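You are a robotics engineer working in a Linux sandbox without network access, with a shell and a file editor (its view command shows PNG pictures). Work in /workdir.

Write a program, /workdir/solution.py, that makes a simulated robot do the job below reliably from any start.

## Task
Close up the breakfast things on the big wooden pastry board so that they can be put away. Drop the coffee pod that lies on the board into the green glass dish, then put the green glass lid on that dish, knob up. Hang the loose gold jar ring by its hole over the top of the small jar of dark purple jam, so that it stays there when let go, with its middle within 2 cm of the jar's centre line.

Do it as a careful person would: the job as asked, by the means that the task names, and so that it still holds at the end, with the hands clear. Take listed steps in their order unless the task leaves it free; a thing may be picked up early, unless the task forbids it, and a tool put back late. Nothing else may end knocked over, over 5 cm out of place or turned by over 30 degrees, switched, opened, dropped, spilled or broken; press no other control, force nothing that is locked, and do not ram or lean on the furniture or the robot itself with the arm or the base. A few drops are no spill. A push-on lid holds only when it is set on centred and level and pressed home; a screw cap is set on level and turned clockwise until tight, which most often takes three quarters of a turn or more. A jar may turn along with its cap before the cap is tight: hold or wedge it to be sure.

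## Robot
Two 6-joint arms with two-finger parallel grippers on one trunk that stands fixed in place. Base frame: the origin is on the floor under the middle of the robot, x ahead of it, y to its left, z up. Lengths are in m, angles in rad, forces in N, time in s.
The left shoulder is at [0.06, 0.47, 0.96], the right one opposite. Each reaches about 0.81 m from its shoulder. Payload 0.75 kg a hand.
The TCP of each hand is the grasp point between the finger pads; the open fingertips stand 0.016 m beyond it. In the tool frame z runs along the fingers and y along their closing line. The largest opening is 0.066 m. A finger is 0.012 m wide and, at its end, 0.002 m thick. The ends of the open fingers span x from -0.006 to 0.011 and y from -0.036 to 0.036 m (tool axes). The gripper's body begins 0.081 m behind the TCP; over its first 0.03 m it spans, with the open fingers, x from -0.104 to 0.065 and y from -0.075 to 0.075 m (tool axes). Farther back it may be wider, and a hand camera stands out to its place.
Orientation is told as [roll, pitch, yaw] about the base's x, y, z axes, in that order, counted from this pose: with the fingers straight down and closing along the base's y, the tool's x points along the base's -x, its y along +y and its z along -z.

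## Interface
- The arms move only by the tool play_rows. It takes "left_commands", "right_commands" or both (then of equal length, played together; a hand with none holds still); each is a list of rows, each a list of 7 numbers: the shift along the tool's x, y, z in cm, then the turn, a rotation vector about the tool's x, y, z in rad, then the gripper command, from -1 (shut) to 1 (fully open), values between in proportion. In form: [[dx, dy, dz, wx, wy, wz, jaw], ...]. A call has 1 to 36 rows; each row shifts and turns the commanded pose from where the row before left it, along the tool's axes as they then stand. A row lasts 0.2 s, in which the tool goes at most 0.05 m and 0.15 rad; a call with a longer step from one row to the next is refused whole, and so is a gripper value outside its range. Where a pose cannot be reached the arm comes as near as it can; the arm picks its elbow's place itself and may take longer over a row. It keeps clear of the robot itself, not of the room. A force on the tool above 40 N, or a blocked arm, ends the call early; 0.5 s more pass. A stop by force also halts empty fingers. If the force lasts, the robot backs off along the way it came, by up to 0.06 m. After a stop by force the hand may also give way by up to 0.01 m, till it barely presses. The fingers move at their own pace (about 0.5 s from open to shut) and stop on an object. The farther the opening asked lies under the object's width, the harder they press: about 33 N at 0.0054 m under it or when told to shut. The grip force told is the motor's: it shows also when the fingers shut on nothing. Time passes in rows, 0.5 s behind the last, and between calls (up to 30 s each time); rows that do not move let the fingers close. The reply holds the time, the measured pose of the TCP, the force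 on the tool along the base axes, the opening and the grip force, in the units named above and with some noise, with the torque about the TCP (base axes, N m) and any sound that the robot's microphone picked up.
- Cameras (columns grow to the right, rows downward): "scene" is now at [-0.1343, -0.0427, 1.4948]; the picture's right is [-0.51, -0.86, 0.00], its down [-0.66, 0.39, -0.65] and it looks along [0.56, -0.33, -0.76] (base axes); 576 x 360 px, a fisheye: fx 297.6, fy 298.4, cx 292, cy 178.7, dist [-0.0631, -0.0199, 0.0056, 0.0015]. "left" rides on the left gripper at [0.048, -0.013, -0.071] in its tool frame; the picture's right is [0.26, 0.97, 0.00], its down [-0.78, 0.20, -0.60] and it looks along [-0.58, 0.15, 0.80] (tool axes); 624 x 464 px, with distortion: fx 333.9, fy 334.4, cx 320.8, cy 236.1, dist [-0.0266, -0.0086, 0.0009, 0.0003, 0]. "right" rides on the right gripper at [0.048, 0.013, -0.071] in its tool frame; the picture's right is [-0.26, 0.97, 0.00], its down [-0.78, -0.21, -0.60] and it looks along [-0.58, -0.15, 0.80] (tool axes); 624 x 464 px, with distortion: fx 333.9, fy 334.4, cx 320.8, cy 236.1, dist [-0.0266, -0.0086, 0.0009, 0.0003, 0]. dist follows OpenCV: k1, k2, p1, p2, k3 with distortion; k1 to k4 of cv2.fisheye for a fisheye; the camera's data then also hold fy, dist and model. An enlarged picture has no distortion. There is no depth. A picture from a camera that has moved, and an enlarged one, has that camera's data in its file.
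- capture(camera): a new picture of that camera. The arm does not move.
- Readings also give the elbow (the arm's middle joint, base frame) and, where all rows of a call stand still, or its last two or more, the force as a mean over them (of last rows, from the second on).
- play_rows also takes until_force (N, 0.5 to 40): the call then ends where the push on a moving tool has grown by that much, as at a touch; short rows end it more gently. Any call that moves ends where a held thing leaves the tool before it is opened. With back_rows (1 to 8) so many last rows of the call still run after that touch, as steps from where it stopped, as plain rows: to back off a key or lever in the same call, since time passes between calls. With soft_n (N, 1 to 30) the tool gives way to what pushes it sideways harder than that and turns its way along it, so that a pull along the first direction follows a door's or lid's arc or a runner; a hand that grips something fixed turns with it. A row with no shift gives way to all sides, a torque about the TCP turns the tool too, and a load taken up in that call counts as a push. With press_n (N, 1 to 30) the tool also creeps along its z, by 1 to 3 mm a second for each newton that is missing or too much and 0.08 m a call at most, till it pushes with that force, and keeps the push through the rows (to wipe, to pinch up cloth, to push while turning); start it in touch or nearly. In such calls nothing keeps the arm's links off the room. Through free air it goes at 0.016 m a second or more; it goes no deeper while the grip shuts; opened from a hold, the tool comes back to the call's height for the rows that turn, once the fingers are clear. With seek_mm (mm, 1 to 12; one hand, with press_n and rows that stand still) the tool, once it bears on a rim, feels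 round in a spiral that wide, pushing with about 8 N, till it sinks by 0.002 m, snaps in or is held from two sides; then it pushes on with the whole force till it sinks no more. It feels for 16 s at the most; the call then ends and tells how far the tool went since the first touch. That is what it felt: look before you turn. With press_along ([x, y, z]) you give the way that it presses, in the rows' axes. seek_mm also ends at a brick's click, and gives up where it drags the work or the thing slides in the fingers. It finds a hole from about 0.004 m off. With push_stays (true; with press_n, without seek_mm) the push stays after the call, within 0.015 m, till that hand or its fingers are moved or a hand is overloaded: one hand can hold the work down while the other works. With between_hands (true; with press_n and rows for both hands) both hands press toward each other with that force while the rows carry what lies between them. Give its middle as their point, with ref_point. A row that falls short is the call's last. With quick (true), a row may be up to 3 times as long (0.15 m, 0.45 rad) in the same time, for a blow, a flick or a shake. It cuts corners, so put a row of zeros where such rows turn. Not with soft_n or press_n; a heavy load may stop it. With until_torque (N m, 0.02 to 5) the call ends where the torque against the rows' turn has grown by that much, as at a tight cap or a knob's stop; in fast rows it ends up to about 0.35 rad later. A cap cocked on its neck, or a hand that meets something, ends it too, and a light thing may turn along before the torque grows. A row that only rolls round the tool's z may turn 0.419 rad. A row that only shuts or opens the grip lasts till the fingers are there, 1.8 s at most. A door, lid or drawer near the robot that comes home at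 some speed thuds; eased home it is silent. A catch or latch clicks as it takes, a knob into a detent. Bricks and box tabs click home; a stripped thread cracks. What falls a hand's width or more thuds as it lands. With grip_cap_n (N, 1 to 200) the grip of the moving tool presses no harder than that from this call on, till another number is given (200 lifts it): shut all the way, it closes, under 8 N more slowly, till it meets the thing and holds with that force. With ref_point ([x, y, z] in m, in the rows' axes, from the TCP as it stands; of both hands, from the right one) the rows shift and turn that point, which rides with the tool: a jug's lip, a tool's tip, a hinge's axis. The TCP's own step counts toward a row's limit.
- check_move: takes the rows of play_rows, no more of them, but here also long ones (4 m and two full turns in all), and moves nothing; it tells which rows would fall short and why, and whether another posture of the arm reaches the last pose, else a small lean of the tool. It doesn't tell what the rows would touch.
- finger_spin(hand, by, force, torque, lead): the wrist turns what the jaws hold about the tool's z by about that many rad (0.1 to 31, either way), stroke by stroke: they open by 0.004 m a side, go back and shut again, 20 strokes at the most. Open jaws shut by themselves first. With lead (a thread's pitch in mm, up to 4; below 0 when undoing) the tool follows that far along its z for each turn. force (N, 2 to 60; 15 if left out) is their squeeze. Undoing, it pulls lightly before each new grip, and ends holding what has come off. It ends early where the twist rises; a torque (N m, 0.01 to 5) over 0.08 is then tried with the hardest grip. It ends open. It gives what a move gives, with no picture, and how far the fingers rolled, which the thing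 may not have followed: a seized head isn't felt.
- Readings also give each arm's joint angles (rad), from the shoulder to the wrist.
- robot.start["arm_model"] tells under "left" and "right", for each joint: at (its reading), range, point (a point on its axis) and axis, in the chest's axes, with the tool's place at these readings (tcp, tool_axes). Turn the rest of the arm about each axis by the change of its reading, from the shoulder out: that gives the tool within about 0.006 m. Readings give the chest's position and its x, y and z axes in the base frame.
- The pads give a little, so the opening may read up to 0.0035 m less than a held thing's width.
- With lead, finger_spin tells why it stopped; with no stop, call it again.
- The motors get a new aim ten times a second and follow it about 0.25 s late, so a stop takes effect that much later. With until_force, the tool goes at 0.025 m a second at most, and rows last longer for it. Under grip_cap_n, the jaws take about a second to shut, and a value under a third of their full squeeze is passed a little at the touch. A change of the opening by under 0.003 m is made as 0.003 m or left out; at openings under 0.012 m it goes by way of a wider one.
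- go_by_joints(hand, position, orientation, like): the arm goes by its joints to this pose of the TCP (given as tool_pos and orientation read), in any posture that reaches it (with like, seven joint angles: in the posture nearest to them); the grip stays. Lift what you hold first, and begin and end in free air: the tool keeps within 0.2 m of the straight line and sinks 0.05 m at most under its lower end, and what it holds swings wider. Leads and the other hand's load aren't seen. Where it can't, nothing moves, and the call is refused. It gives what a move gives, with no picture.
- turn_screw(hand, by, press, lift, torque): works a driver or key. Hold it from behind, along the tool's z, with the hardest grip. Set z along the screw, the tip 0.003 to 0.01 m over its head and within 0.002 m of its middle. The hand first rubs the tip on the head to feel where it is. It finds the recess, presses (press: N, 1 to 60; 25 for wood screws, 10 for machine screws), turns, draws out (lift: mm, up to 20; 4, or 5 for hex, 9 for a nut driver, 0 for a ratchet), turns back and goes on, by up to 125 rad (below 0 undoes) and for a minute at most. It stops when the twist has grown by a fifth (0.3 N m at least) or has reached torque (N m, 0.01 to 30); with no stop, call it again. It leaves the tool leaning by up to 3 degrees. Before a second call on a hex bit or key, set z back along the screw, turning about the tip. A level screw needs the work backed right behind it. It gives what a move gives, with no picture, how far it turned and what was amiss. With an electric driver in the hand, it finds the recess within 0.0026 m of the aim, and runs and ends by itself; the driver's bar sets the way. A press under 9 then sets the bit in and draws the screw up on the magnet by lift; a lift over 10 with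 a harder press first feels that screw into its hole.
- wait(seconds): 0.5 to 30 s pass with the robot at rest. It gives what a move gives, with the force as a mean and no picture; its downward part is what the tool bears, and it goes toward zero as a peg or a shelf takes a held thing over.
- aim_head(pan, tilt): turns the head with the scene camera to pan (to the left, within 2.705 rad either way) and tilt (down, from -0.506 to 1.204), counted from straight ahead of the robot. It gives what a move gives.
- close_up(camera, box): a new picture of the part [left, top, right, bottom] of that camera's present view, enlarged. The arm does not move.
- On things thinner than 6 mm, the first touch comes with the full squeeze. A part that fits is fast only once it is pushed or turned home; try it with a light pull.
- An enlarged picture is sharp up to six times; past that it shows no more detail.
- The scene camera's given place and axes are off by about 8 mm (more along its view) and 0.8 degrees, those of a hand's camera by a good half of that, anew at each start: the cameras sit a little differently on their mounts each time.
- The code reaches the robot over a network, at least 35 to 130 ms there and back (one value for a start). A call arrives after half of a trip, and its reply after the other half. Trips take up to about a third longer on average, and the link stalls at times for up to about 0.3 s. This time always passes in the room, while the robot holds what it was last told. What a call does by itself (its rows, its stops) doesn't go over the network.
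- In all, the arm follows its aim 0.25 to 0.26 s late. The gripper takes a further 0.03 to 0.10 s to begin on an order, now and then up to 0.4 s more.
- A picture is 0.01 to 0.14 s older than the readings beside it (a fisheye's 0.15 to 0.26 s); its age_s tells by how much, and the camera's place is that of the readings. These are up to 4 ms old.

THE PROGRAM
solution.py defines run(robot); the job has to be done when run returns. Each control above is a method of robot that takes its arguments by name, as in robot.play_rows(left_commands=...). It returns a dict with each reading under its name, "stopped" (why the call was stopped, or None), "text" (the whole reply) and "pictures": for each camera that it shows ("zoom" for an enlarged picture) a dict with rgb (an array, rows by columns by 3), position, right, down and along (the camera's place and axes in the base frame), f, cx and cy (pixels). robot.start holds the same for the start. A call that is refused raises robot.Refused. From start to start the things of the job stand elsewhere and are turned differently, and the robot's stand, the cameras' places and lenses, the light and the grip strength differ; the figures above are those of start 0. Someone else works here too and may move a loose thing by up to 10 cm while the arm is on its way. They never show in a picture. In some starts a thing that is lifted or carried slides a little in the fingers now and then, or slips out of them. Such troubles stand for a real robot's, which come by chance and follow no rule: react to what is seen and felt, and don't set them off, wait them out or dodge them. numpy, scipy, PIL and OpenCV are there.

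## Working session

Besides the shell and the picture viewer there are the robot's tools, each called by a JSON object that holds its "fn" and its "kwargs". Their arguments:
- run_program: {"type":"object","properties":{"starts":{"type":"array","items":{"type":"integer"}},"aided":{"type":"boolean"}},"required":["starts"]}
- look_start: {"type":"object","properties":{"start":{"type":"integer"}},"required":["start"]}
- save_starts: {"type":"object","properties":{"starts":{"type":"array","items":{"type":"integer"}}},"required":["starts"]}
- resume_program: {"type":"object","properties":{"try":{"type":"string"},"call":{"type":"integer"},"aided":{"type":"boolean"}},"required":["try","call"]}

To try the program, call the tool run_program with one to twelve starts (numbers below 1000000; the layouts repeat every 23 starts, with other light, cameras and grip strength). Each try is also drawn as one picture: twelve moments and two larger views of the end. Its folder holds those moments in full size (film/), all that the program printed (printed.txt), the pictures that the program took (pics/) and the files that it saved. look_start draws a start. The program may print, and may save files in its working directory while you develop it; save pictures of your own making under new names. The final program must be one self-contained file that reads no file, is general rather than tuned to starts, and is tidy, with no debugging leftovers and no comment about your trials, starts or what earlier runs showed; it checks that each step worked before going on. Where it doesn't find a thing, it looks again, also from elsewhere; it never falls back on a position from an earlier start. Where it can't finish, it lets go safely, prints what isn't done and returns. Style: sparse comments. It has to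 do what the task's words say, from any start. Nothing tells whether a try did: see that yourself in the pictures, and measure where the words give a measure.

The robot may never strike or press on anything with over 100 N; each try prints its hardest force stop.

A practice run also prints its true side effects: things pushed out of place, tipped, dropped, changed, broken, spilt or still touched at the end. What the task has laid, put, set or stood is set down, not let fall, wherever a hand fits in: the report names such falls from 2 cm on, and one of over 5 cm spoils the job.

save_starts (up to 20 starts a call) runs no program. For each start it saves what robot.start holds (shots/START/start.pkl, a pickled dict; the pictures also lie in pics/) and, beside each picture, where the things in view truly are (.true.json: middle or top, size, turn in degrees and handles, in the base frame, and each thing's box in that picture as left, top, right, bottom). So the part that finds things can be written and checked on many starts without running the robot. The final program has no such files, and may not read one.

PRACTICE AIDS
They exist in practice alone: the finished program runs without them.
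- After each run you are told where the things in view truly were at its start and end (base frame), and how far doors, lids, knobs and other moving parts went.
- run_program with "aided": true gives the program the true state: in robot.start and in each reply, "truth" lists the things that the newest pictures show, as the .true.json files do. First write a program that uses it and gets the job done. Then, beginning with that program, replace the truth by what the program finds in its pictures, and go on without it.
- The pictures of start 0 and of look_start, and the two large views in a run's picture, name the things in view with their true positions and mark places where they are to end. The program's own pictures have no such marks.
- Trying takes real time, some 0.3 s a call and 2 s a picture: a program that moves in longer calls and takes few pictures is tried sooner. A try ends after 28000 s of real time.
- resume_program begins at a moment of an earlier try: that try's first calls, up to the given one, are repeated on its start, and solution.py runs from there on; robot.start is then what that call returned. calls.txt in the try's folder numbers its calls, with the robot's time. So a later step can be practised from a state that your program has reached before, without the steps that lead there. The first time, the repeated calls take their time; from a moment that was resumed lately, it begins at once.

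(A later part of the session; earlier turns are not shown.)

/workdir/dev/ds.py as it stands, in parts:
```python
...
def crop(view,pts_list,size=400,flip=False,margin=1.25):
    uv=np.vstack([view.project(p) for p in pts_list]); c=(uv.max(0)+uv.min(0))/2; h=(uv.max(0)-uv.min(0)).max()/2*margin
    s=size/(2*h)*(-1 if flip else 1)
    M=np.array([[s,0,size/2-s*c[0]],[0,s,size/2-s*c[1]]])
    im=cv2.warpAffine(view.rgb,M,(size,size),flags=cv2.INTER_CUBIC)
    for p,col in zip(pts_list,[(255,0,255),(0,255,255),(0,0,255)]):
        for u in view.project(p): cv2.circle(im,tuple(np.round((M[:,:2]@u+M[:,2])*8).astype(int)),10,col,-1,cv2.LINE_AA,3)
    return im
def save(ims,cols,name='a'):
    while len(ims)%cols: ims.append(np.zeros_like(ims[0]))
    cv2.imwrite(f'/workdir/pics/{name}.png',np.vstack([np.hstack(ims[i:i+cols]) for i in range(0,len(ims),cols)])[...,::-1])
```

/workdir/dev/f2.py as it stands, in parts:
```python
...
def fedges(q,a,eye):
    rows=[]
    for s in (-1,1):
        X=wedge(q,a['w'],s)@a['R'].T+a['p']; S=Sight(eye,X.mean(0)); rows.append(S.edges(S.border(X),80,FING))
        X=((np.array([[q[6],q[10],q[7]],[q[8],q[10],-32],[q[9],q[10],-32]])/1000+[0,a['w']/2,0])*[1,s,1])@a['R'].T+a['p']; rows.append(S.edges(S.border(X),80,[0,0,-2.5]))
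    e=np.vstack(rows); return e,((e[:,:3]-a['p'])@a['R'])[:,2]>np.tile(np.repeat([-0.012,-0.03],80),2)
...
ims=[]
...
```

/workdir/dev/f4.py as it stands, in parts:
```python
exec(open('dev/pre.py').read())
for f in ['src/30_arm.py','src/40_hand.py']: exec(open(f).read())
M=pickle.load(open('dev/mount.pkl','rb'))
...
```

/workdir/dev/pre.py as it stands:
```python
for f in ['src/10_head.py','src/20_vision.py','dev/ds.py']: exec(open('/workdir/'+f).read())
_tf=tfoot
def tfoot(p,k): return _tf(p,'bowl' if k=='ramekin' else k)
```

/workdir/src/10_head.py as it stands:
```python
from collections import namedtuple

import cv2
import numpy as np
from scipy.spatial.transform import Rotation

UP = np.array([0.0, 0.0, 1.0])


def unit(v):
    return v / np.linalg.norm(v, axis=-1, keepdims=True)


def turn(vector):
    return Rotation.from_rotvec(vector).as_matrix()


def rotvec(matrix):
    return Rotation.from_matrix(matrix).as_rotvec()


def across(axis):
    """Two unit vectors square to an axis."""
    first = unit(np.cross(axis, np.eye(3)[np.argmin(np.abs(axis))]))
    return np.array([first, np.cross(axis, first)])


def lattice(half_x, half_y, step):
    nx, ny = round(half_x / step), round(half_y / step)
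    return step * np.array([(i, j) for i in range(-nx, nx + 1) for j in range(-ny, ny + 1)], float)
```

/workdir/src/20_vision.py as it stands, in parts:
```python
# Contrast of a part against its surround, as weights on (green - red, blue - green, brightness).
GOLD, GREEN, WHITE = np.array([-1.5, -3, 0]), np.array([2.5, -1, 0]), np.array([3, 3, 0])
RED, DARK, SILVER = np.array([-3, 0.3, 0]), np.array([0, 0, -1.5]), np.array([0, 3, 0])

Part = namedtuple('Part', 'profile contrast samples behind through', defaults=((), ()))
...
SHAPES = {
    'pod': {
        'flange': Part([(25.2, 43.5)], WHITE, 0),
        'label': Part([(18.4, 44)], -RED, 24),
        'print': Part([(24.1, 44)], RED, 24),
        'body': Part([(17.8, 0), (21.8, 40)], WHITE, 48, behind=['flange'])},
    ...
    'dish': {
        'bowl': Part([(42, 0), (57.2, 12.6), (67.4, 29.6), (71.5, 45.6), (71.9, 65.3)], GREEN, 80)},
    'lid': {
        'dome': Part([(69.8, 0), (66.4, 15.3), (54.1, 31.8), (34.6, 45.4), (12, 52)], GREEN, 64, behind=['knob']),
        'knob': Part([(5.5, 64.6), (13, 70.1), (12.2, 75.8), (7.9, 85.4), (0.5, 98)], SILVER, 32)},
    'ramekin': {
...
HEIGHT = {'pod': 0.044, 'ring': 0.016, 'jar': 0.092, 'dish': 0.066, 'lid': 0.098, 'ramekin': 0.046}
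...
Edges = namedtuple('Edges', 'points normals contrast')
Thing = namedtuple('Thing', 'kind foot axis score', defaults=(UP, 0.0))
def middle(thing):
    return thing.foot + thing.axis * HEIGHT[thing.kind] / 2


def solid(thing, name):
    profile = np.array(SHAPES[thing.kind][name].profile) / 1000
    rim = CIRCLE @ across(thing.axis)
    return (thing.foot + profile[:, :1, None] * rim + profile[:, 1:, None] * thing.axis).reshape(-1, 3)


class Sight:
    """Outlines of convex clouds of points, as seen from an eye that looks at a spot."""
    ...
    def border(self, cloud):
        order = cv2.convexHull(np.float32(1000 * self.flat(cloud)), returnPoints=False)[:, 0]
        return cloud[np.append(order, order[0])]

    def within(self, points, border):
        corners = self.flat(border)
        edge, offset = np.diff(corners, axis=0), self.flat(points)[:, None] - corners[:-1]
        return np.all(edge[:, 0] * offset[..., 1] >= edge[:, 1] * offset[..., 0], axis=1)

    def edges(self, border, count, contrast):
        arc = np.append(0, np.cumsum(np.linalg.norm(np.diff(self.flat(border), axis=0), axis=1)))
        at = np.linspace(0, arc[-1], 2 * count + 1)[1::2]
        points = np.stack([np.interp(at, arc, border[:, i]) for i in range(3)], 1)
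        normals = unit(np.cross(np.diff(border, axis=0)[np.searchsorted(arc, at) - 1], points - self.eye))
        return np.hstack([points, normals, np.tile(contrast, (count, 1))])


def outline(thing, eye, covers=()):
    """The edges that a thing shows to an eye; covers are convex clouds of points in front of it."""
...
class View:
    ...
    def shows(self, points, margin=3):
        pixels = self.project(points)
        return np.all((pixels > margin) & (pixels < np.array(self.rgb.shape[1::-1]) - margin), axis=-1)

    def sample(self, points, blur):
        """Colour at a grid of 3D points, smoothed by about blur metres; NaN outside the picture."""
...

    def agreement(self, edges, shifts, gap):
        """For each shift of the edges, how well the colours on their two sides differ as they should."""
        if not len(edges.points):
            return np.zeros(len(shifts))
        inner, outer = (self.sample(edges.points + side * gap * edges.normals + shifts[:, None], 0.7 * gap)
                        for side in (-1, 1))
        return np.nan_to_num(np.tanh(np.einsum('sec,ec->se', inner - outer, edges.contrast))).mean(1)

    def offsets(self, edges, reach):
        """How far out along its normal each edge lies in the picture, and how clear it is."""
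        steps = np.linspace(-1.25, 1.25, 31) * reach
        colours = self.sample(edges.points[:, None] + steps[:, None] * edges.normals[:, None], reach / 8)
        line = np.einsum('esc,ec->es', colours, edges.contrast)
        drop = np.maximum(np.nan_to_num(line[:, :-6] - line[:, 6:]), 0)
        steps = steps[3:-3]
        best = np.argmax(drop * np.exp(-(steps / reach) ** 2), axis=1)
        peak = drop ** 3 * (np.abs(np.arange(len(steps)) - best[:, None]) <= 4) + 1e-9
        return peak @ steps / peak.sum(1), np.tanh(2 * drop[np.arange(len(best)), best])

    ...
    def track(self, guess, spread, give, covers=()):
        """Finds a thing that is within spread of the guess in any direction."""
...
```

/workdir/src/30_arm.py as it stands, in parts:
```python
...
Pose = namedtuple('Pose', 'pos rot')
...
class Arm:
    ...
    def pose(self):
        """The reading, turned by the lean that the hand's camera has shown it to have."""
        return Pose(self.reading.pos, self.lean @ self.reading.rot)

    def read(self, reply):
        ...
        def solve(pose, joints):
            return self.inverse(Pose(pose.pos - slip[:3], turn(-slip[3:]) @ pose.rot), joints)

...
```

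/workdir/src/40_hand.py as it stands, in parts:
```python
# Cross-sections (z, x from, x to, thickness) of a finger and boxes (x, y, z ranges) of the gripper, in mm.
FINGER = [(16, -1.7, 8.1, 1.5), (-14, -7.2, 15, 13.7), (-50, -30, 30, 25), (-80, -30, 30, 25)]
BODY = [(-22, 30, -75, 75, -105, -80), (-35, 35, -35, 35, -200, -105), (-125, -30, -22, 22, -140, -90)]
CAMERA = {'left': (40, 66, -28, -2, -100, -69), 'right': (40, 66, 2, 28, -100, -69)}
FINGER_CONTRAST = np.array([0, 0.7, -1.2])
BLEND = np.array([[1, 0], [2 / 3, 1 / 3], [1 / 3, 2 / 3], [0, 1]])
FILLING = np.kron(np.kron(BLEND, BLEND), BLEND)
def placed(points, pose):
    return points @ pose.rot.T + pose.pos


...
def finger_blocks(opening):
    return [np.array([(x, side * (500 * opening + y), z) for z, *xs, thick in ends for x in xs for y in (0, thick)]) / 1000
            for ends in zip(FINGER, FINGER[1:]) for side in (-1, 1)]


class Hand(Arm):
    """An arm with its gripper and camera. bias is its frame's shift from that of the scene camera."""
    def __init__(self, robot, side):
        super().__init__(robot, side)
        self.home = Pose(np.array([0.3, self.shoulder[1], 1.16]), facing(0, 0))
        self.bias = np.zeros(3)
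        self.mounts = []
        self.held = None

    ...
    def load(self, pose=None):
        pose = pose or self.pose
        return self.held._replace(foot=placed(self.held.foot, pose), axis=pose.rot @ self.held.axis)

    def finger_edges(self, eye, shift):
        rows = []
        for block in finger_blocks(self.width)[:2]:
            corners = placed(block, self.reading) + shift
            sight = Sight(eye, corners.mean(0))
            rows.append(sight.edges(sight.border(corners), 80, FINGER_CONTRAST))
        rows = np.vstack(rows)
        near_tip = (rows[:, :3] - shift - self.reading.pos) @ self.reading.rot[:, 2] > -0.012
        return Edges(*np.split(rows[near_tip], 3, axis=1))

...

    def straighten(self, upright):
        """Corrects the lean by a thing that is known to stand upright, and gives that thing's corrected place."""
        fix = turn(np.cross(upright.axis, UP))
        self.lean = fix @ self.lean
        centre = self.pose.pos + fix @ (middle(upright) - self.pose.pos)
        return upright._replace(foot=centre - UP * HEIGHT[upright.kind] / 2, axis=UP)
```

View /workdir/pics/a.png

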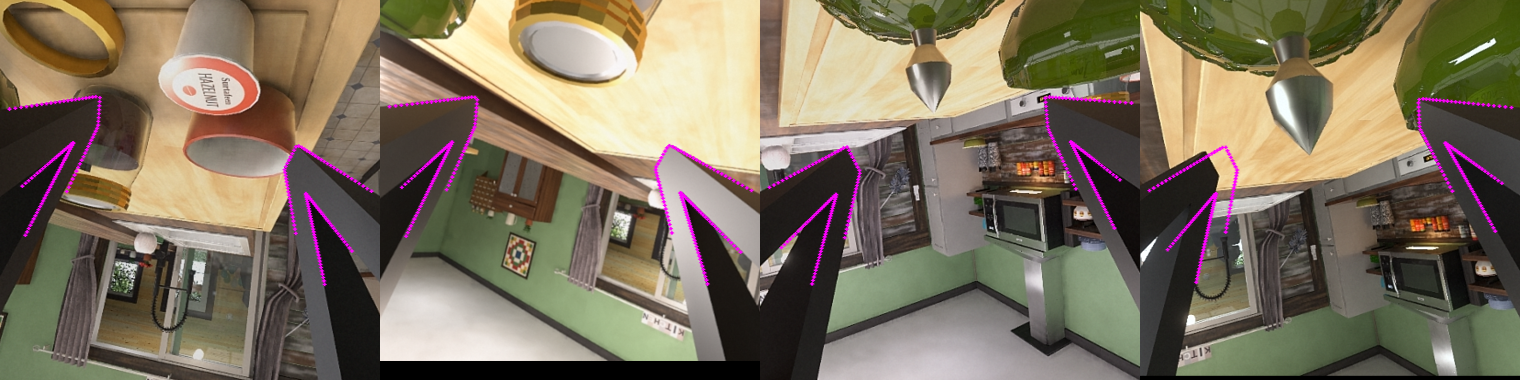

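```bash
cd /workdir; cat > dev/f8.py <<'EOF'
exec(open('dev/f2.py').read().split("TAGS=")[0])
par=np.array([-2,8,1.4,-7.4,14.6,13.3,1.1,-0.6,-5,9,2.1])
grid = np.array([(x, y, z) for x, y in lattice(0.0105, 0.0105, 0.0015) for z in np.arange(-6, 7) * 0.002])
TAGS={'left':['parkL','pod8','pod4','ring8','jar','dishL'],'right':['parkR','lid11','lid4','dishR']}
TRI=np.tile(np.repeat([False,True],80),2); S={}; ims=[]; M={}
def unsigned(v,E,sh,gap):
    a,b=(v.sample(E.points+s*gap*E.normals+sh[:,None],0.7*gap) for s in (-1,1))
    return np.nan_to_num(np.tanh(np.linalg.norm((a-b)*[4,4,2.5],axis=-1))).mean(1)
for i in range(12):
    D=load(i)
    for h,tags in TAGS.items():
        for t in tags:
            v=View(D[t]['pic']); a=D[t]['arm']; e,m=fedges(par,a,v.eye); sh=grid@a['R'].T; sp=lambda k:Edges(*np.split(e[k],3,1))
            z=((e[:,:3]-a['p'])@a['R'])[:,2]
            S[i,h,t]=np.array([v.agreement(sp(m&~TRI),sh,0.0008),v.agreement(sp(TRI&(z>-0.022)),sh,0.0008),unsigned(v,sp(m&~TRI),sh,0.0008)])
        st=np.array([cv2.GaussianBlur(np.float32(D[t]['pic']['rgb']),(0,0),1) for t in tags[1:]]); ch=np.ptp(np.log(st+20),axis=0).max(-1)
        vc=View(dict(D[t]['pic'],rgb=np.repeat(np.clip(ch,0,0.9)[...,None]*250,3,2))); c=vc.agreement(sp(m&~TRI),sh,0.001)
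        tot=np.mean([S[i,h,t] for t in tags],0); M[i,h]=np.r_[grid[(tot[0]*0.5+tot[1]*0.5+tot[2]+c).argmax()],0,0,0]
        v=View(D[tags[1]]['pic']); a=D[tags[1]]['arm']; e,m=fedges(par,a,v.eye); v.rgb=(255*(v.rgb/255.)**0.6).astype('u1')
        ims.append(crop(v,[e[m&~TRI,:3][::3]+a['R']@M[i,h][:3]],380,margin=1.0)[110:270])
save(ims,4); pickle.dump((S,M,grid),open('dev/mount2.pkl','wb'))
for h in TAGS:
    A=np.array([M[i,h] for i in range(12)])*1000; print(h,A.mean(0).round(1),A.std(0).round(1),abs(A).max(0).round(1))
for w in [(1,0,0),(0,0,1),(0,.3,1),(0,.6,1),(.5,.3,1),(1,.3,0),(.3,.6,1)]:
  for sel in [(1,),(0,1),(0,1,2)]:
    mg=[]
    for (i,h),m in M.items():
        sc=np.array(w)@np.mean([S[i,h,TAGS[h][j]] for j in sel],0)/sum(w)-0.01*np.sum(grid**2,1)/0.005**2; d=np.linalg.norm(grid-m[:3],axis=1); mg.append(sc[d<0.0035].max()-sc[d>0.005].max())
    print(w,sel,np.sort(mg)[:4].round(2),end=' ')
  print()
EOF
python3 dev/f8.py
```

```text
left [ 0.4 -1.1 -0.8  0.   0.   0. ] [3.7 3.3 4.1 0.  0.  0. ] [6.  7.5 8.  0.  0.  0. ]
right [ 1.4 -0.1  0.2  0.   0.   0. ] [3.1 1.7 4.5 0.  0.  0. ] [7.5 3.  8.  0.  0.  0. ]
(1, 0, 0) (1,) [-0.03 -0.02 -0.01 -0.  ] (1, 0, 0) (0, 1) [0.01 0.02 0.02 0.03] (1, 0, 0) (0, 1, 2) [-0.06 -0.01  0.    0.03] 
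(0, 0, 1) (1,) [0.01 0.01 0.02 0.03] (0, 0, 1) (0, 1) [0.04 0.05 0.06 0.06] (0, 0, 1) (0, 1, 2) [0.05 0.05 0.07 0.07] 
(0, 0.3, 1) (1,) [0.04 0.05 0.07 0.08] (0, 0.3, 1) (0, 1) [0.04 0.06 0.07 0.09] (0, 0.3, 1) (0, 1, 2) [0.05 0.06 0.08 0.1 ] 
(0, 0.6, 1) (1,) [-0.01  0.04  0.04  0.06] (0, 0.6, 1) (0, 1) [-0.    0.03  0.04  0.09] (0, 0.6, 1) (0, 1, 2) [-0.    0.02  0.05  0.08] 
(0.5, 0.3, 1) (1,) [0.05 0.06 0.07 0.08] (0.5, 0.3, 1) (0, 1) [0.04 0.06 0.06 0.09] (0.5, 0.3, 1) (0, 1, 2) [0.05 0.07 0.07 0.09] 
(1, 0.3, 0) (1,) [0.01 0.03 0.05 0.06] (1, 0.3, 0) (0, 1) [0.01 0.07 0.07 0.08] (1, 0.3, 0) (0, 1, 2) [-0.02  0.05  0.06  0.06] 
(0.3, 0.6, 1) (1,) [0.02 0.06 0.07 0.07] (0.3, 0.6, 1) (0, 1) [0.03 0.04 0.04 0.07] (0.3, 0.6, 1) (0, 1, 2) [0.04 0.04 0.05 0.08] 
```

View /workdir/pics/a.png

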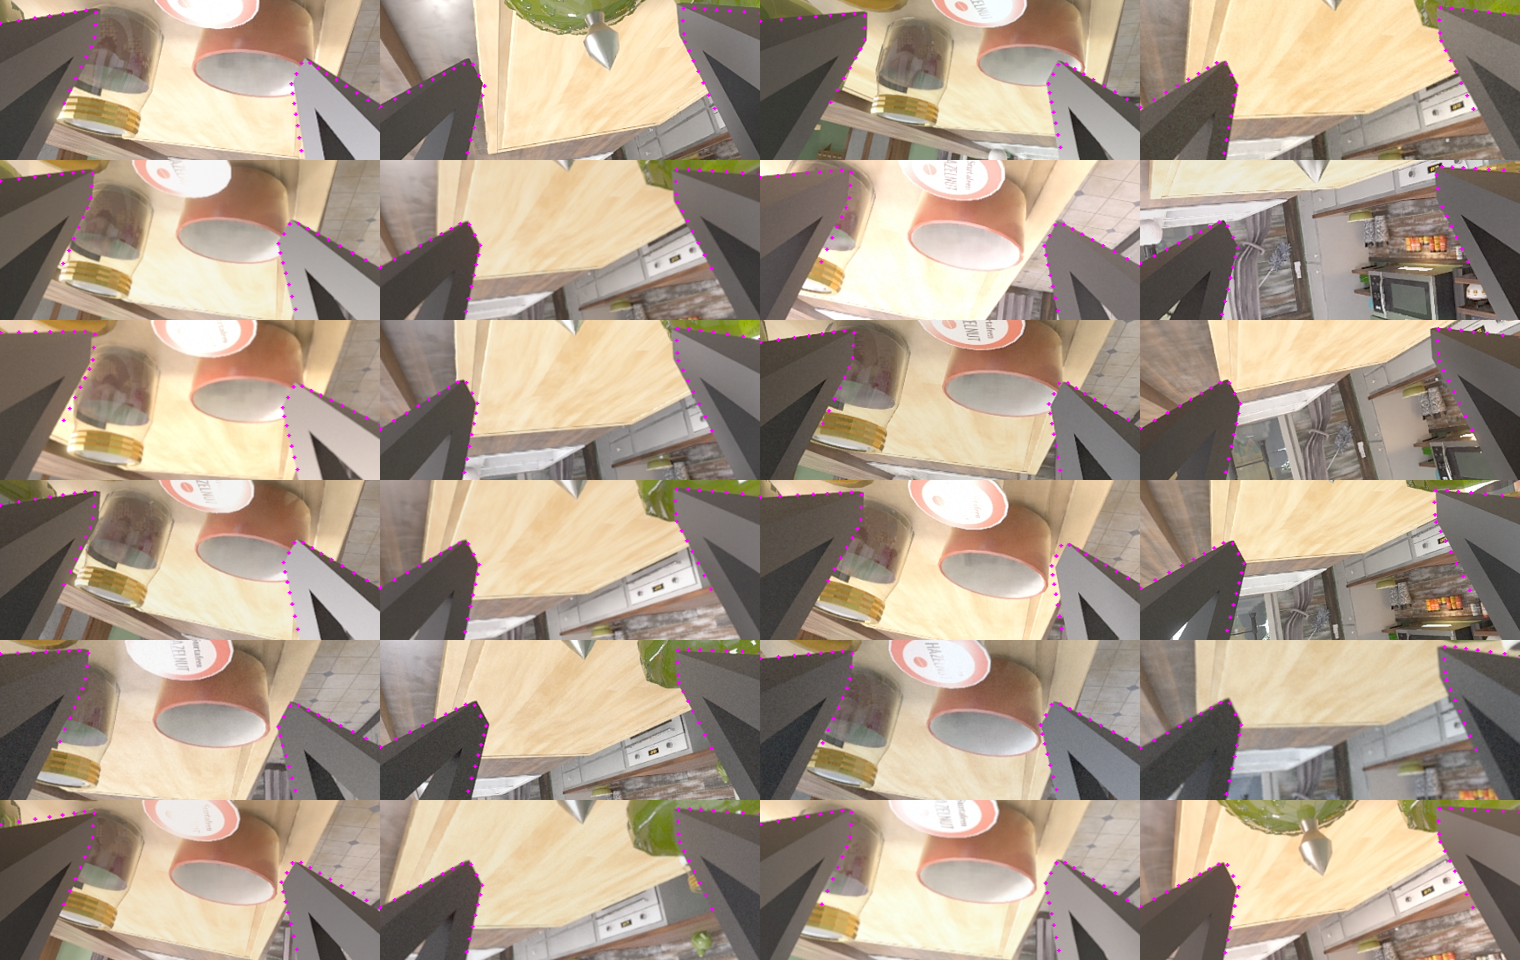

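```bash
cd /workdir; python3 - <<'EOF'
s=open('src/20_vision.py').read()
old=s[s.index("    def agreement("):s.index("    def offsets(")]
new='''    def contrasts(self, edges, shifts, gap):
        """For each shift of the edges, the colour inside each of them less that outside."""
        inner, outer = (self.sample(edges.points + side * gap * edges.normals + shifts[:, None], 0.7 * gap)
                        for side in (-1, 1))
        return np.nan_to_num(inner - outer)

    def agreement(self, edges, shifts, gap):
        if len(edges.points) < 25:
            return np.zeros(len(shifts))
        return np.tanh(np.einsum('sec,ec->se', self.contrasts(edges, shifts, gap), edges.contrast)).mean(1)

'''
s=s.replace(old,new); open('src/20_vision.py','w').write(s)
s=open('src/40_hand.py').read()
old=s[s.index("    def finger_edges("):s.index("    def straighten(")]
new='''    def weigh_mounts(self, view):
        """Scores the camera's possible offsets on its mount by how well the fingertips' outline fits."""
        rows = []
        for block in finger_blocks(self.width)[:2]:
            sight = Sight(view.eye, placed(block.mean(0), self.reading))
            rows.append(sight.edges(sight.border(placed(block, self.reading)), 80, np.zeros(3)))
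        rows = np.vstack(rows)
        tips = Edges(*np.split(rows[(rows[:, :3] - self.reading.pos) @ self.reading.rot[:, 2] > -0.012], 3, axis=1))
        contrasts = view.contrasts(tips, MOUNTS @ self.reading.rot.T, 0.0008)
        self.mount_scores.append(np.tanh(np.linalg.norm(contrasts * [4, 4, 2.5], axis=-1)).mean(1))
        weights = np.exp(80 * np.mean(self.mount_scores, axis=0) - 0.5 * np.sum((MOUNTS / 0.004) ** 2, axis=1))
        weights *= np.linalg.norm(MOUNTS - MOUNTS[np.argmax(weights)], axis=1) < 0.004
        self.mount = weights @ MOUNTS / weights.sum()

    def look(self):
        view = View(self.robot.capture(camera=self.side)['pictures'][self.side])
        if self.held is None and self.width > 0.05:
            self.weigh_mounts(view)
        view.eye = self.pose.pos + self.lean @ (view.eye - self.pose.pos) - self.pose.rot @ self.mount
        view.axes = view.axes @ self.lean.T
        return view

'''
s=s.replace(old,new).replace("        self.mounts = []\n","        self.mount, self.mount_scores = np.zeros(3), []\n")
s=s.replace("FINGER_CONTRAST = np.array([0, 0.7, -1.2])\n","MOUNTS = np.array([(x, y, z) for x, y in lattice(0.012, 0.012, 0.0012) for z in np.arange(-7, 8) * 0.0018])\n")
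s=s.replace("(16, -1.7, 8.1, 1.5), (-14, -7.2, 15, 13.7)","(16, -2, 8, 1.4), (-14, -7.4, 14.6, 13.3)")
open('src/40_hand.py','w').write(s)
EOF
cat > dev/f3.py <<'EOF'
exec(open('dev/pre.py').read())
for f in ['src/30_arm.py','src/40_hand.py']: exec(open(f).read())
M=pickle.load(open('dev/mount2.pkl','rb'))[1]
TAGS={'left':['parkL','pod8','pod4','ring8','jar'],'right':['parkR','lid11','lid4','dishR']}; MM={}
for i in range(12):
    D=load(i); out=[]
    for h,tags in TAGS.items():
        H=Hand.__new__(Hand); H.mount_scores=[]; ms=[]
        for t in tags:
            a=D[t]['arm']; H.reading=Pose(a['p'],a['R']); H.width=a['w']; t0=time.time()
            H.weigh_mounts(View(D[t]['pic'])); ms.append(H.mount)
        MM[i,h]=H.mount
        out+=[(np.linalg.norm(ms-H.mount,axis=1)*1000).round(1),round(np.linalg.norm(H.mount-M[i,h][:3])*1000,1)]
    print(i,*out,round(time.time()-t0,2))
pickle.dump(MM,open('dev/mount3.pkl','wb')); print(np.mean(list(MM.values()),0))
EOF
python3 dev/f3.py
cat > dev/v5.py <<'EOF'
exec(open('dev/pre.py').read())
MM=pickle.load(open('dev/mount3.pkl','rb')); ims=[]
for i in (0,3,5,9):
    D=load(i)
    for tag,k in [('zr','dish'),('zr','lid'),('lid11','lid'),('lid4','lid')]:
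        p=D[tag]; v=View(p['pic'])
        if p['arm']: v.eye=v.eye-p['arm']['R']@MM[i,'right']
        t=v.track(Thing(k,tfoot(p,k)),0.025,(0.02,0.02,0.02,0.05 if p['arm'] else 0.005)); e=outline(t,v.eye).points; e=e[v.shows(e)]
        print(i,tag,k,(middle(t)-tfoot(p,k)-UP*HEIGHT[k]/2)*1000,t.axis,round(t.score,2)); ims.append(crop(v,[e],380,p['arm'] is not None,1.1)[40:340])
save(ims,4)
EOF
python3 dev/v5.py
```

```text
0 [0.3 0.3 0.2 0.2 0. ] 1.4 [1.4 0.4 0.2 0. ] 1.1 0.13
1 [0.1 0.  0.  0.  0. ] 2.7 [0.6 0.2 0.1 0. ] 0.8 0.16
2 [0.  0.  0.4 0.2 0. ] 1.1 [1.3 0.  0.  0. ] 1.5 0.13
3 [0.8 0.7 0.5 0.8 0. ] 1.7 [0.3 0.2 0.3 0. ] 0.3 0.12
4 [0.7 0.6 0.8 0.7 0. ] 1.4 [0.2 0.5 0.5 0. ] 0.5 0.13
5 [0.7 1.  0.1 0.1 0. ] 1.4 [1.  0.3 0.2 0. ] 4.0 0.13
6 [1.  0.2 0.1 0.1 0. ] 2.6 [0.5 0.1 0.1 0. ] 0.6 0.14
7 [0.1 0.  0.  0.  0. ] 2.0 [0.3 0.  0.  0. ] 1.2 0.13
8 [1.3 0.  0.1 0.  0. ] 0.7 [0.5 0.4 0.4 0. ] 1.5 0.13
9 [0.9 0.7 0.5 0.4 0. ] 0.9 [0.5 0.5 0.3 0. ] 2.1 0.13
10 [1.6 1.8 0.6 0.1 0. ] 2.3 [0.1 0.4 0.4 0. ] 2.5 0.13
11 [1.7 1.4 2.3 0.5 0. ] 2.0 [8.5 0.2 0.  0. ] 2.3 0.14
[ 0.0008 -0.0008  0.0001]
0 zr dish [ 19.9529 -10.7001 -26.8882] [ 0.0007 -0.0005  1.    ] 0.43
0 zr lid [-14.1477  -5.7931  -5.9845] [-0.0001 -0.002   1.    ] 0.6
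0 lid11 lid [7.5008 7.1143 8.9302] [-0.0192  0.0574  0.9982] 0.4
0 lid4 lid [5.9346 9.1302 2.4163] [0.0302 0.0703 0.9971] 0.47
3 zr dish [ 49.0389  -5.6351 -13.5142] [0.0012 0.0001 1.    ] 0.35
3 zr lid [19.0699 -6.7072  3.2002] [0.0004 0.0003 1.    ] 0.45
3 lid11 lid [-49.0485  -9.9722   8.5551] [-0.0544  0.0143  0.9984] 0.31
3 lid4 lid [ -1.4573 -29.129  -19.4574] [-0.0015 -0.0139  0.9999] 0.32
5 zr dish [ 16.1502 -12.0604  -7.8213] [ 0.     -0.0001  1.    ] 0.38
5 zr lid [  8.0273 -11.4221  -3.1886] [-0.0007 -0.0003  1.    ] 0.54
5 lid11 lid [-30.1321 -15.6161   5.133 ] [-0.0172  0.0107  0.9998] 0.45
5 lid4 lid [-22.3688 -12.0398  -0.7221] [-0.0382  0.0101  0.9992] 0.5
9 zr dish [ 18.3069  -6.5829 -22.1473] [ 0.0008 -0.0007  1.    ] 0.39
9 zr lid [-8.0948 -1.4336 -3.3594] [0.0002 0.0008 1.    ] 0.59
9 lid11 lid [  7.6375  -3.0322 -26.6281] [ 0.0852 -0.0264  0.996 ] 0.37
9 lid4 lid [  6.5549  -8.5505 -15.9375] [ 0.0981 -0.0255  0.9949] 0.43
```

View /workdir/pics/a.png

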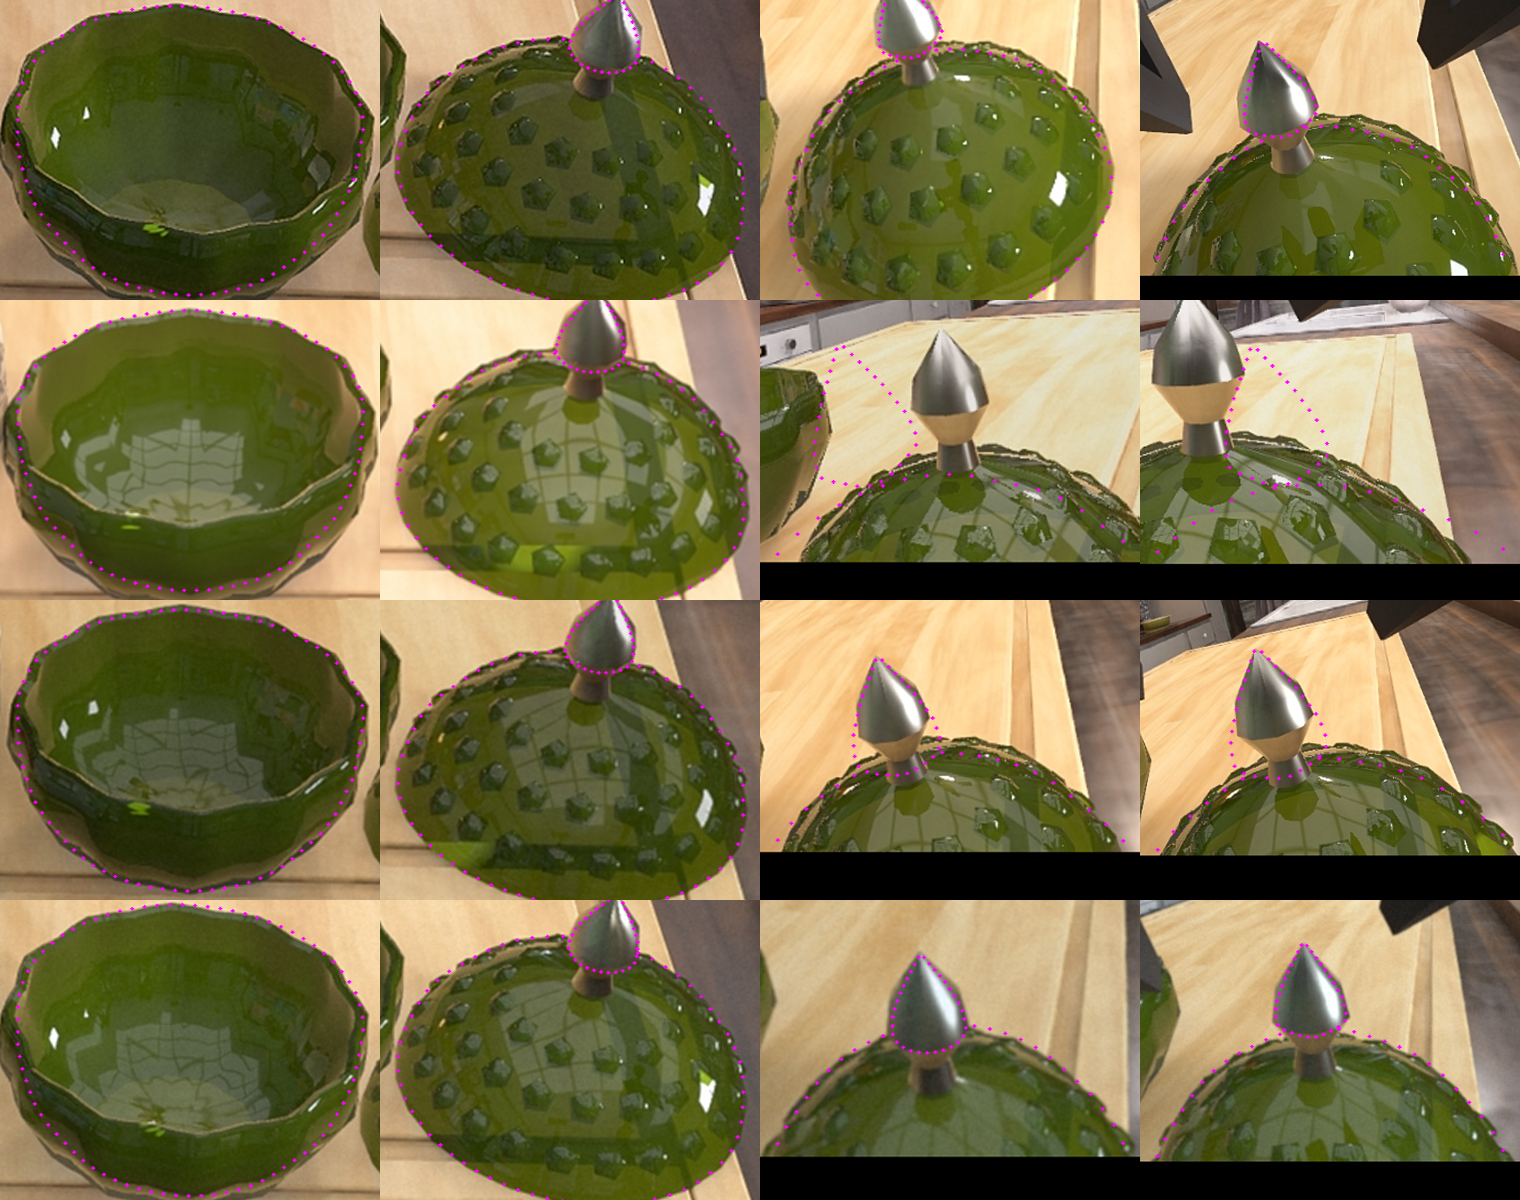

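```bash
cd /workdir; python3 - <<'EOF'
s=open('src/20_vision.py').read()
s=s.replace("np.array([2.5, -1, 0])","np.array([1.5, -0.3, -1.3])")
s=s.replace("RED, DARK, SILVER = np.array([-3, 0.3, 0]), np.array([0, 0, -1.5]), np.array([0, 3, 0])","RED, DARK, SILVER, STEEL = np.array([[-3, 0.3, 0], [0, 0, -1.5], [0, 3, 0], [1, 2.5, -0.6]])")
s=s.replace("Part([(5.5, 64.6), (13, 70.1), (12.2, 75.8), (7.9, 85.4), (0.5, 98)], SILVER, 32)","Part([(12.7, 72), (10.5, 83), (0.5, 98)], STEEL, 48)")
s=s.replace("Part([(69.8, 0), (66.4, 15.3), (54.1, 31.8), (34.6, 45.4), (12, 52)], GREEN, 64, behind=['knob']),","Part([(70.5, 0), (67, 15.3), (55, 31.8), (35, 46), (12, 52)], GREEN, 64, behind=['knob', 'stem']),\n        'stem': Part([(7, 50), (12.7, 72)], STEEL, 0),")
s=s.replace("Part([(42, 0), (57.2, 12.6), (67.4, 29.6), (71.5, 45.6), (71.9, 65.3)]","Part([(42, 0), (60, 12), (70, 29), (73.5, 46), (72.5, 65)]")
open('src/20_vision.py','w').write(s)
EOF
cat > dev/v6.py <<'EOF'
exec(open('dev/pre.py').read())
MM=pickle.load(open('dev/mount3.pkl','rb'))
USE={'zl':['pod','ring','jar','ramekin'],'zr':['dish','lid'],'pod8':['pod','ring','jar','ramekin'],'pod4':['pod','jar'],'ring8':['ring','pod','jar'],'ring3':['ring','jar'],'jar':['jar'],'lid11':['lid','dish'],'lid4':['lid']}
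for k in SHAPES:
    for n,p in SHAPES[k].items(): SHAPES[k][n]=p._replace(profile=[list(map(float,x)) for x in p.profile])
PAR=[(k,n,i,j) for k in SHAPES for n in SHAPES[k] if SHAPES[k][n].samples for i in range(len(SHAPES[k][n].profile)) for j in (0,1)]
P0=np.array([SHAPES[k][n].profile[i][j] for k,n,i,j in PAR]); SIG=np.full(len(PAR),2.0)
for a in [('pod','print',0,1),('pod','label',0,1),('jar','band',2,1),('lid','knob',2,1),('lid','dome',0,1),('pod','body',1,1),('ring','wall',0,1),('ring','wall',1,1),('ring','top',0,1)]: SIG[PAR.index(a)]=0.15
def full(t,eye):
    S=Sight(eye,middle(t)); B={n:S.border(solid(t,n)) for n in SHAPES[t.kind]}; R=[];Mk=[]
    for n,p in SHAPES[t.kind].items():
        e=S.edges(B[n],p.samples,p.contrast); m=np.ones(len(e),bool)
        for o in p.behind: m&=~S.within(e[:,:3],B[o])
        for o in p.through: m&=S.within(e[:,:3],B[o])
        R.append(e);Mk.append(m)
    return Edges(*np.split(np.vstack(R),3,1)),np.concatenate(Mk)
G={};V={}
for i in range(12):
    D=load(i)
    for tag,ks in USE.items():
        p=D[tag]; v=View(p['pic']); V[i,tag]=(v,{k:tfoot(p,k) for k in ks})
        if p['arm']: v.eye=v.eye-p['arm']['R']@MM[i,p['arm']['h']]
        g=(i,'zl') if tag=='zr' else (i,tag)
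        if g not in G:
            k=ks[0]; t0=Thing(k,tfoot(p,k)); t=v.track(t0,0.025,(0.01,0.01,0.01,0.04 if p['arm'] else 0.005))
            G[g]=dict(c=middle(t0),x=np.r_[middle(t)-middle(t0),np.cross(UP,t.axis)])
EX={k:np.zeros(3) for k in ['ring','ramekin','dish','lid']}; EK=list(EX)
def pose(g,k,f):
    R=turn(g['x'][3:]); return Thing(k,g['c']+g['x'][:3]+R@(f+EX.get(k,0)-g['c']),R@UP)
gi={g:n for n,g in enumerate(G)}; NP=len(PAR)+3*len(EX); N=NP+6*len(G)
for it,reach in enumerate([6,6,4,4,3,3,2,2,2]):
    H=np.zeros((N,N)); B=np.zeros(N); st={}
    for (i,tag),(v,T) in V.items():
        gk=(i,'zl') if tag=='zr' else (i,tag); g=G[gk]
        for k,f0 in T.items():
            rc=(max(reach,4) if k=='dish' else reach)/1000
            t=pose(g,k,f0); e,m=full(t,v.eye); off,cl=v.offsets(e,rc); X,Nn=e[:2]
            w=m*cl/(1+(off/(0.4*rc))**2)**2*(1 if tag[0]!='z' else 3)*(0.3 if k=='dish' else 1)
            idx=[];J=[]
            for q,(kk,n,ii,j) in enumerate(PAR):
                if kk!=k or it<1: continue
                pf=SHAPES[k][n].profile; pf[ii][j]+=0.05; X2=full(t,v.eye)[0].points; pf[ii][j]-=0.05
                d=np.sum((X2-X)*Nn,1)/0.05*1000; J.append(np.where(abs(d)<1.5,d,0)); idx.append(q)
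            if k in EX: J+=list(Nn.T); idx+=list(len(PAR)+3*EK.index(k)+np.arange(3))
            J=np.column_stack(J+[Nn,np.cross(X-g['c']-g['x'][:3],Nn)*1000]); idx+=list(NP+6*gi[gk]+np.arange(6))
            H[np.ix_(idx,idx)]+=J.T*w@J; B[idx]+=J.T*w@(off*1000)
            st.setdefault(k,[]).append(np.sum(w*abs(off))/max(w.sum(),1e-6)*1000)
    cur=np.array([SHAPES[k][n].profile[i][j] for k,n,i,j in PAR])
    pr=np.r_[1/SIG**2*10,[1,1,1,1,1,1e4,1e4,1,1e4,1e4,1,1e4],np.concatenate([[1/6**2]*3+[1/(0.015 if g[1]=='zl' else 0.04)**2]*3 for g in G])]
    x=np.r_[cur-P0,np.concatenate(list(EX.values()))*1000,np.concatenate([np.r_[g['x'][:3]*1000,g['x'][3:]] for g in G.values()])]
    d=np.linalg.solve(H+np.diag(pr),B-pr*x)
    for q,(k,n,i,j) in enumerate(PAR): SHAPES[k][n].profile[i][j]+=d[q]
    for q,k in enumerate(EK): EX[k]+=d[len(PAR)+3*q:len(PAR)+3*q+3]/1000
    for g,n in gi.items(): G[g]['x']=G[g]['x']+d[NP+6*n:NP+6*n+6]*[.001,.001,.001,1,1,1]
print({k:round(float(np.median(x)),2) for k,x in st.items()})
for k in SHAPES:
    for n in SHAPES[k]: print(k,n,[tuple(round(float(y),1) for y in x) for x in SHAPES[k][n].profile])
print(EX)
for tag in ['zl','pod8','pod4','ring8','ring3','jar','lid11','lid4']:
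    A=np.array([G[i,tag]['x'] for i in range(12)])*1000; print(tag,'mean',A.mean(0).round(1),'sd',A.std(0).round(1))
EOF
time python3 dev/v6.py
```

```text
{'pod': 0.18, 'ring': 0.15, 'jar': 0.17, 'ramekin': 0.19, 'dish': 0.54, 'lid': 0.21}
pod flange [(25.2, 43.5)]
pod label [(18.4, 44.3)]
pod print [(24.1, 43.7)]
pod body [(18.2, -0.0), (21.8, 40.0)]
ring wall [(35.6, 0.0), (35.6, 15.0)]
ring top [(28.9, 16.0)]
ring bottom [(33.8, 1.6)]
jar band [(30.5, 76.3), (30.6, 89.3), (29.6, 92.0)]
jar disc [(24.8, 90.9)]
jar jam [(29.0, 1.4), (31.1, 52.3)]
dish bowl [(41.8, 0.3), (58.6, 13.9), (68.4, 29.7), (74.3, 45.9), (72.3, 65.7)]
lid dome [(70.5, 0.0), (67.1, 15.5), (54.4, 31.9), (34.6, 45.3), (12.0, 52.0)]
lid stem [(7.0, 50.0), (12.7, 72.0)]
lid knob [(13.2, 71.7), (10.8, 82.2), (0.2, 98.0)]
ramekin wall [(36.6, -0.0), (37.9, 8.4), (42.5, 45.2)]
ramekin inside [(40.1, 44.6)]
{'ring': array([-0.0017,  0.    , -0.0008]), 'ramekin': array([ 0.    ,  0.0003, -0.    ]), 'dish': array([ 0.    , -0.0001,  0.    ]), 'lid': array([-0.    , -0.0008, -0.    ])}
zl mean [ 1.2  1.  -3.5  4.8  2.2 -2.1] sd [8.7 6.3 5.3 8.2 9.1 7.5]
pod8 mean [  1.6   0.5   0.6  23.4  -3.1 -14.7] sd [ 2.5  3.6  2.5 39.9 36.1 29.6]
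pod4 mean [ 1.3 -0.3  0.5 20.1 -4.4 -1.7] sd [ 1.2  3.9  1.9 36.5 32.9 15.8]
ring8 mean [  0.9   0.2   0.7  13.2  -8.4 -15. ] sd [ 3.3  4.7  3.7 33.9 41.8 30.6]
ring3 mean [  0.6   0.1   0.2  12.   -8.9 -14. ] sd [ 1.7  5.   2.6 35.  42.3 29. ]
jar mean [ 0.9  0.5 -1.3 26.3  2.7  1.4] sd [ 1.3  3.4  2.8 38.2 33.   2. ]
lid11 mean [ 1.9  1.4 -0.8 -1.1  8.6 -5.2] sd [ 3.2  4.6  7.6 35.3 47.  23.6]
lid4 mean [ 0.7  0.1 -0.5 -1.  16.1 -0.4] sd [ 1.4  4.9  5.3 40.8 35.7  1.7]
real	0m23.336s
user	0m21.354s
sys	0m1.692s
```

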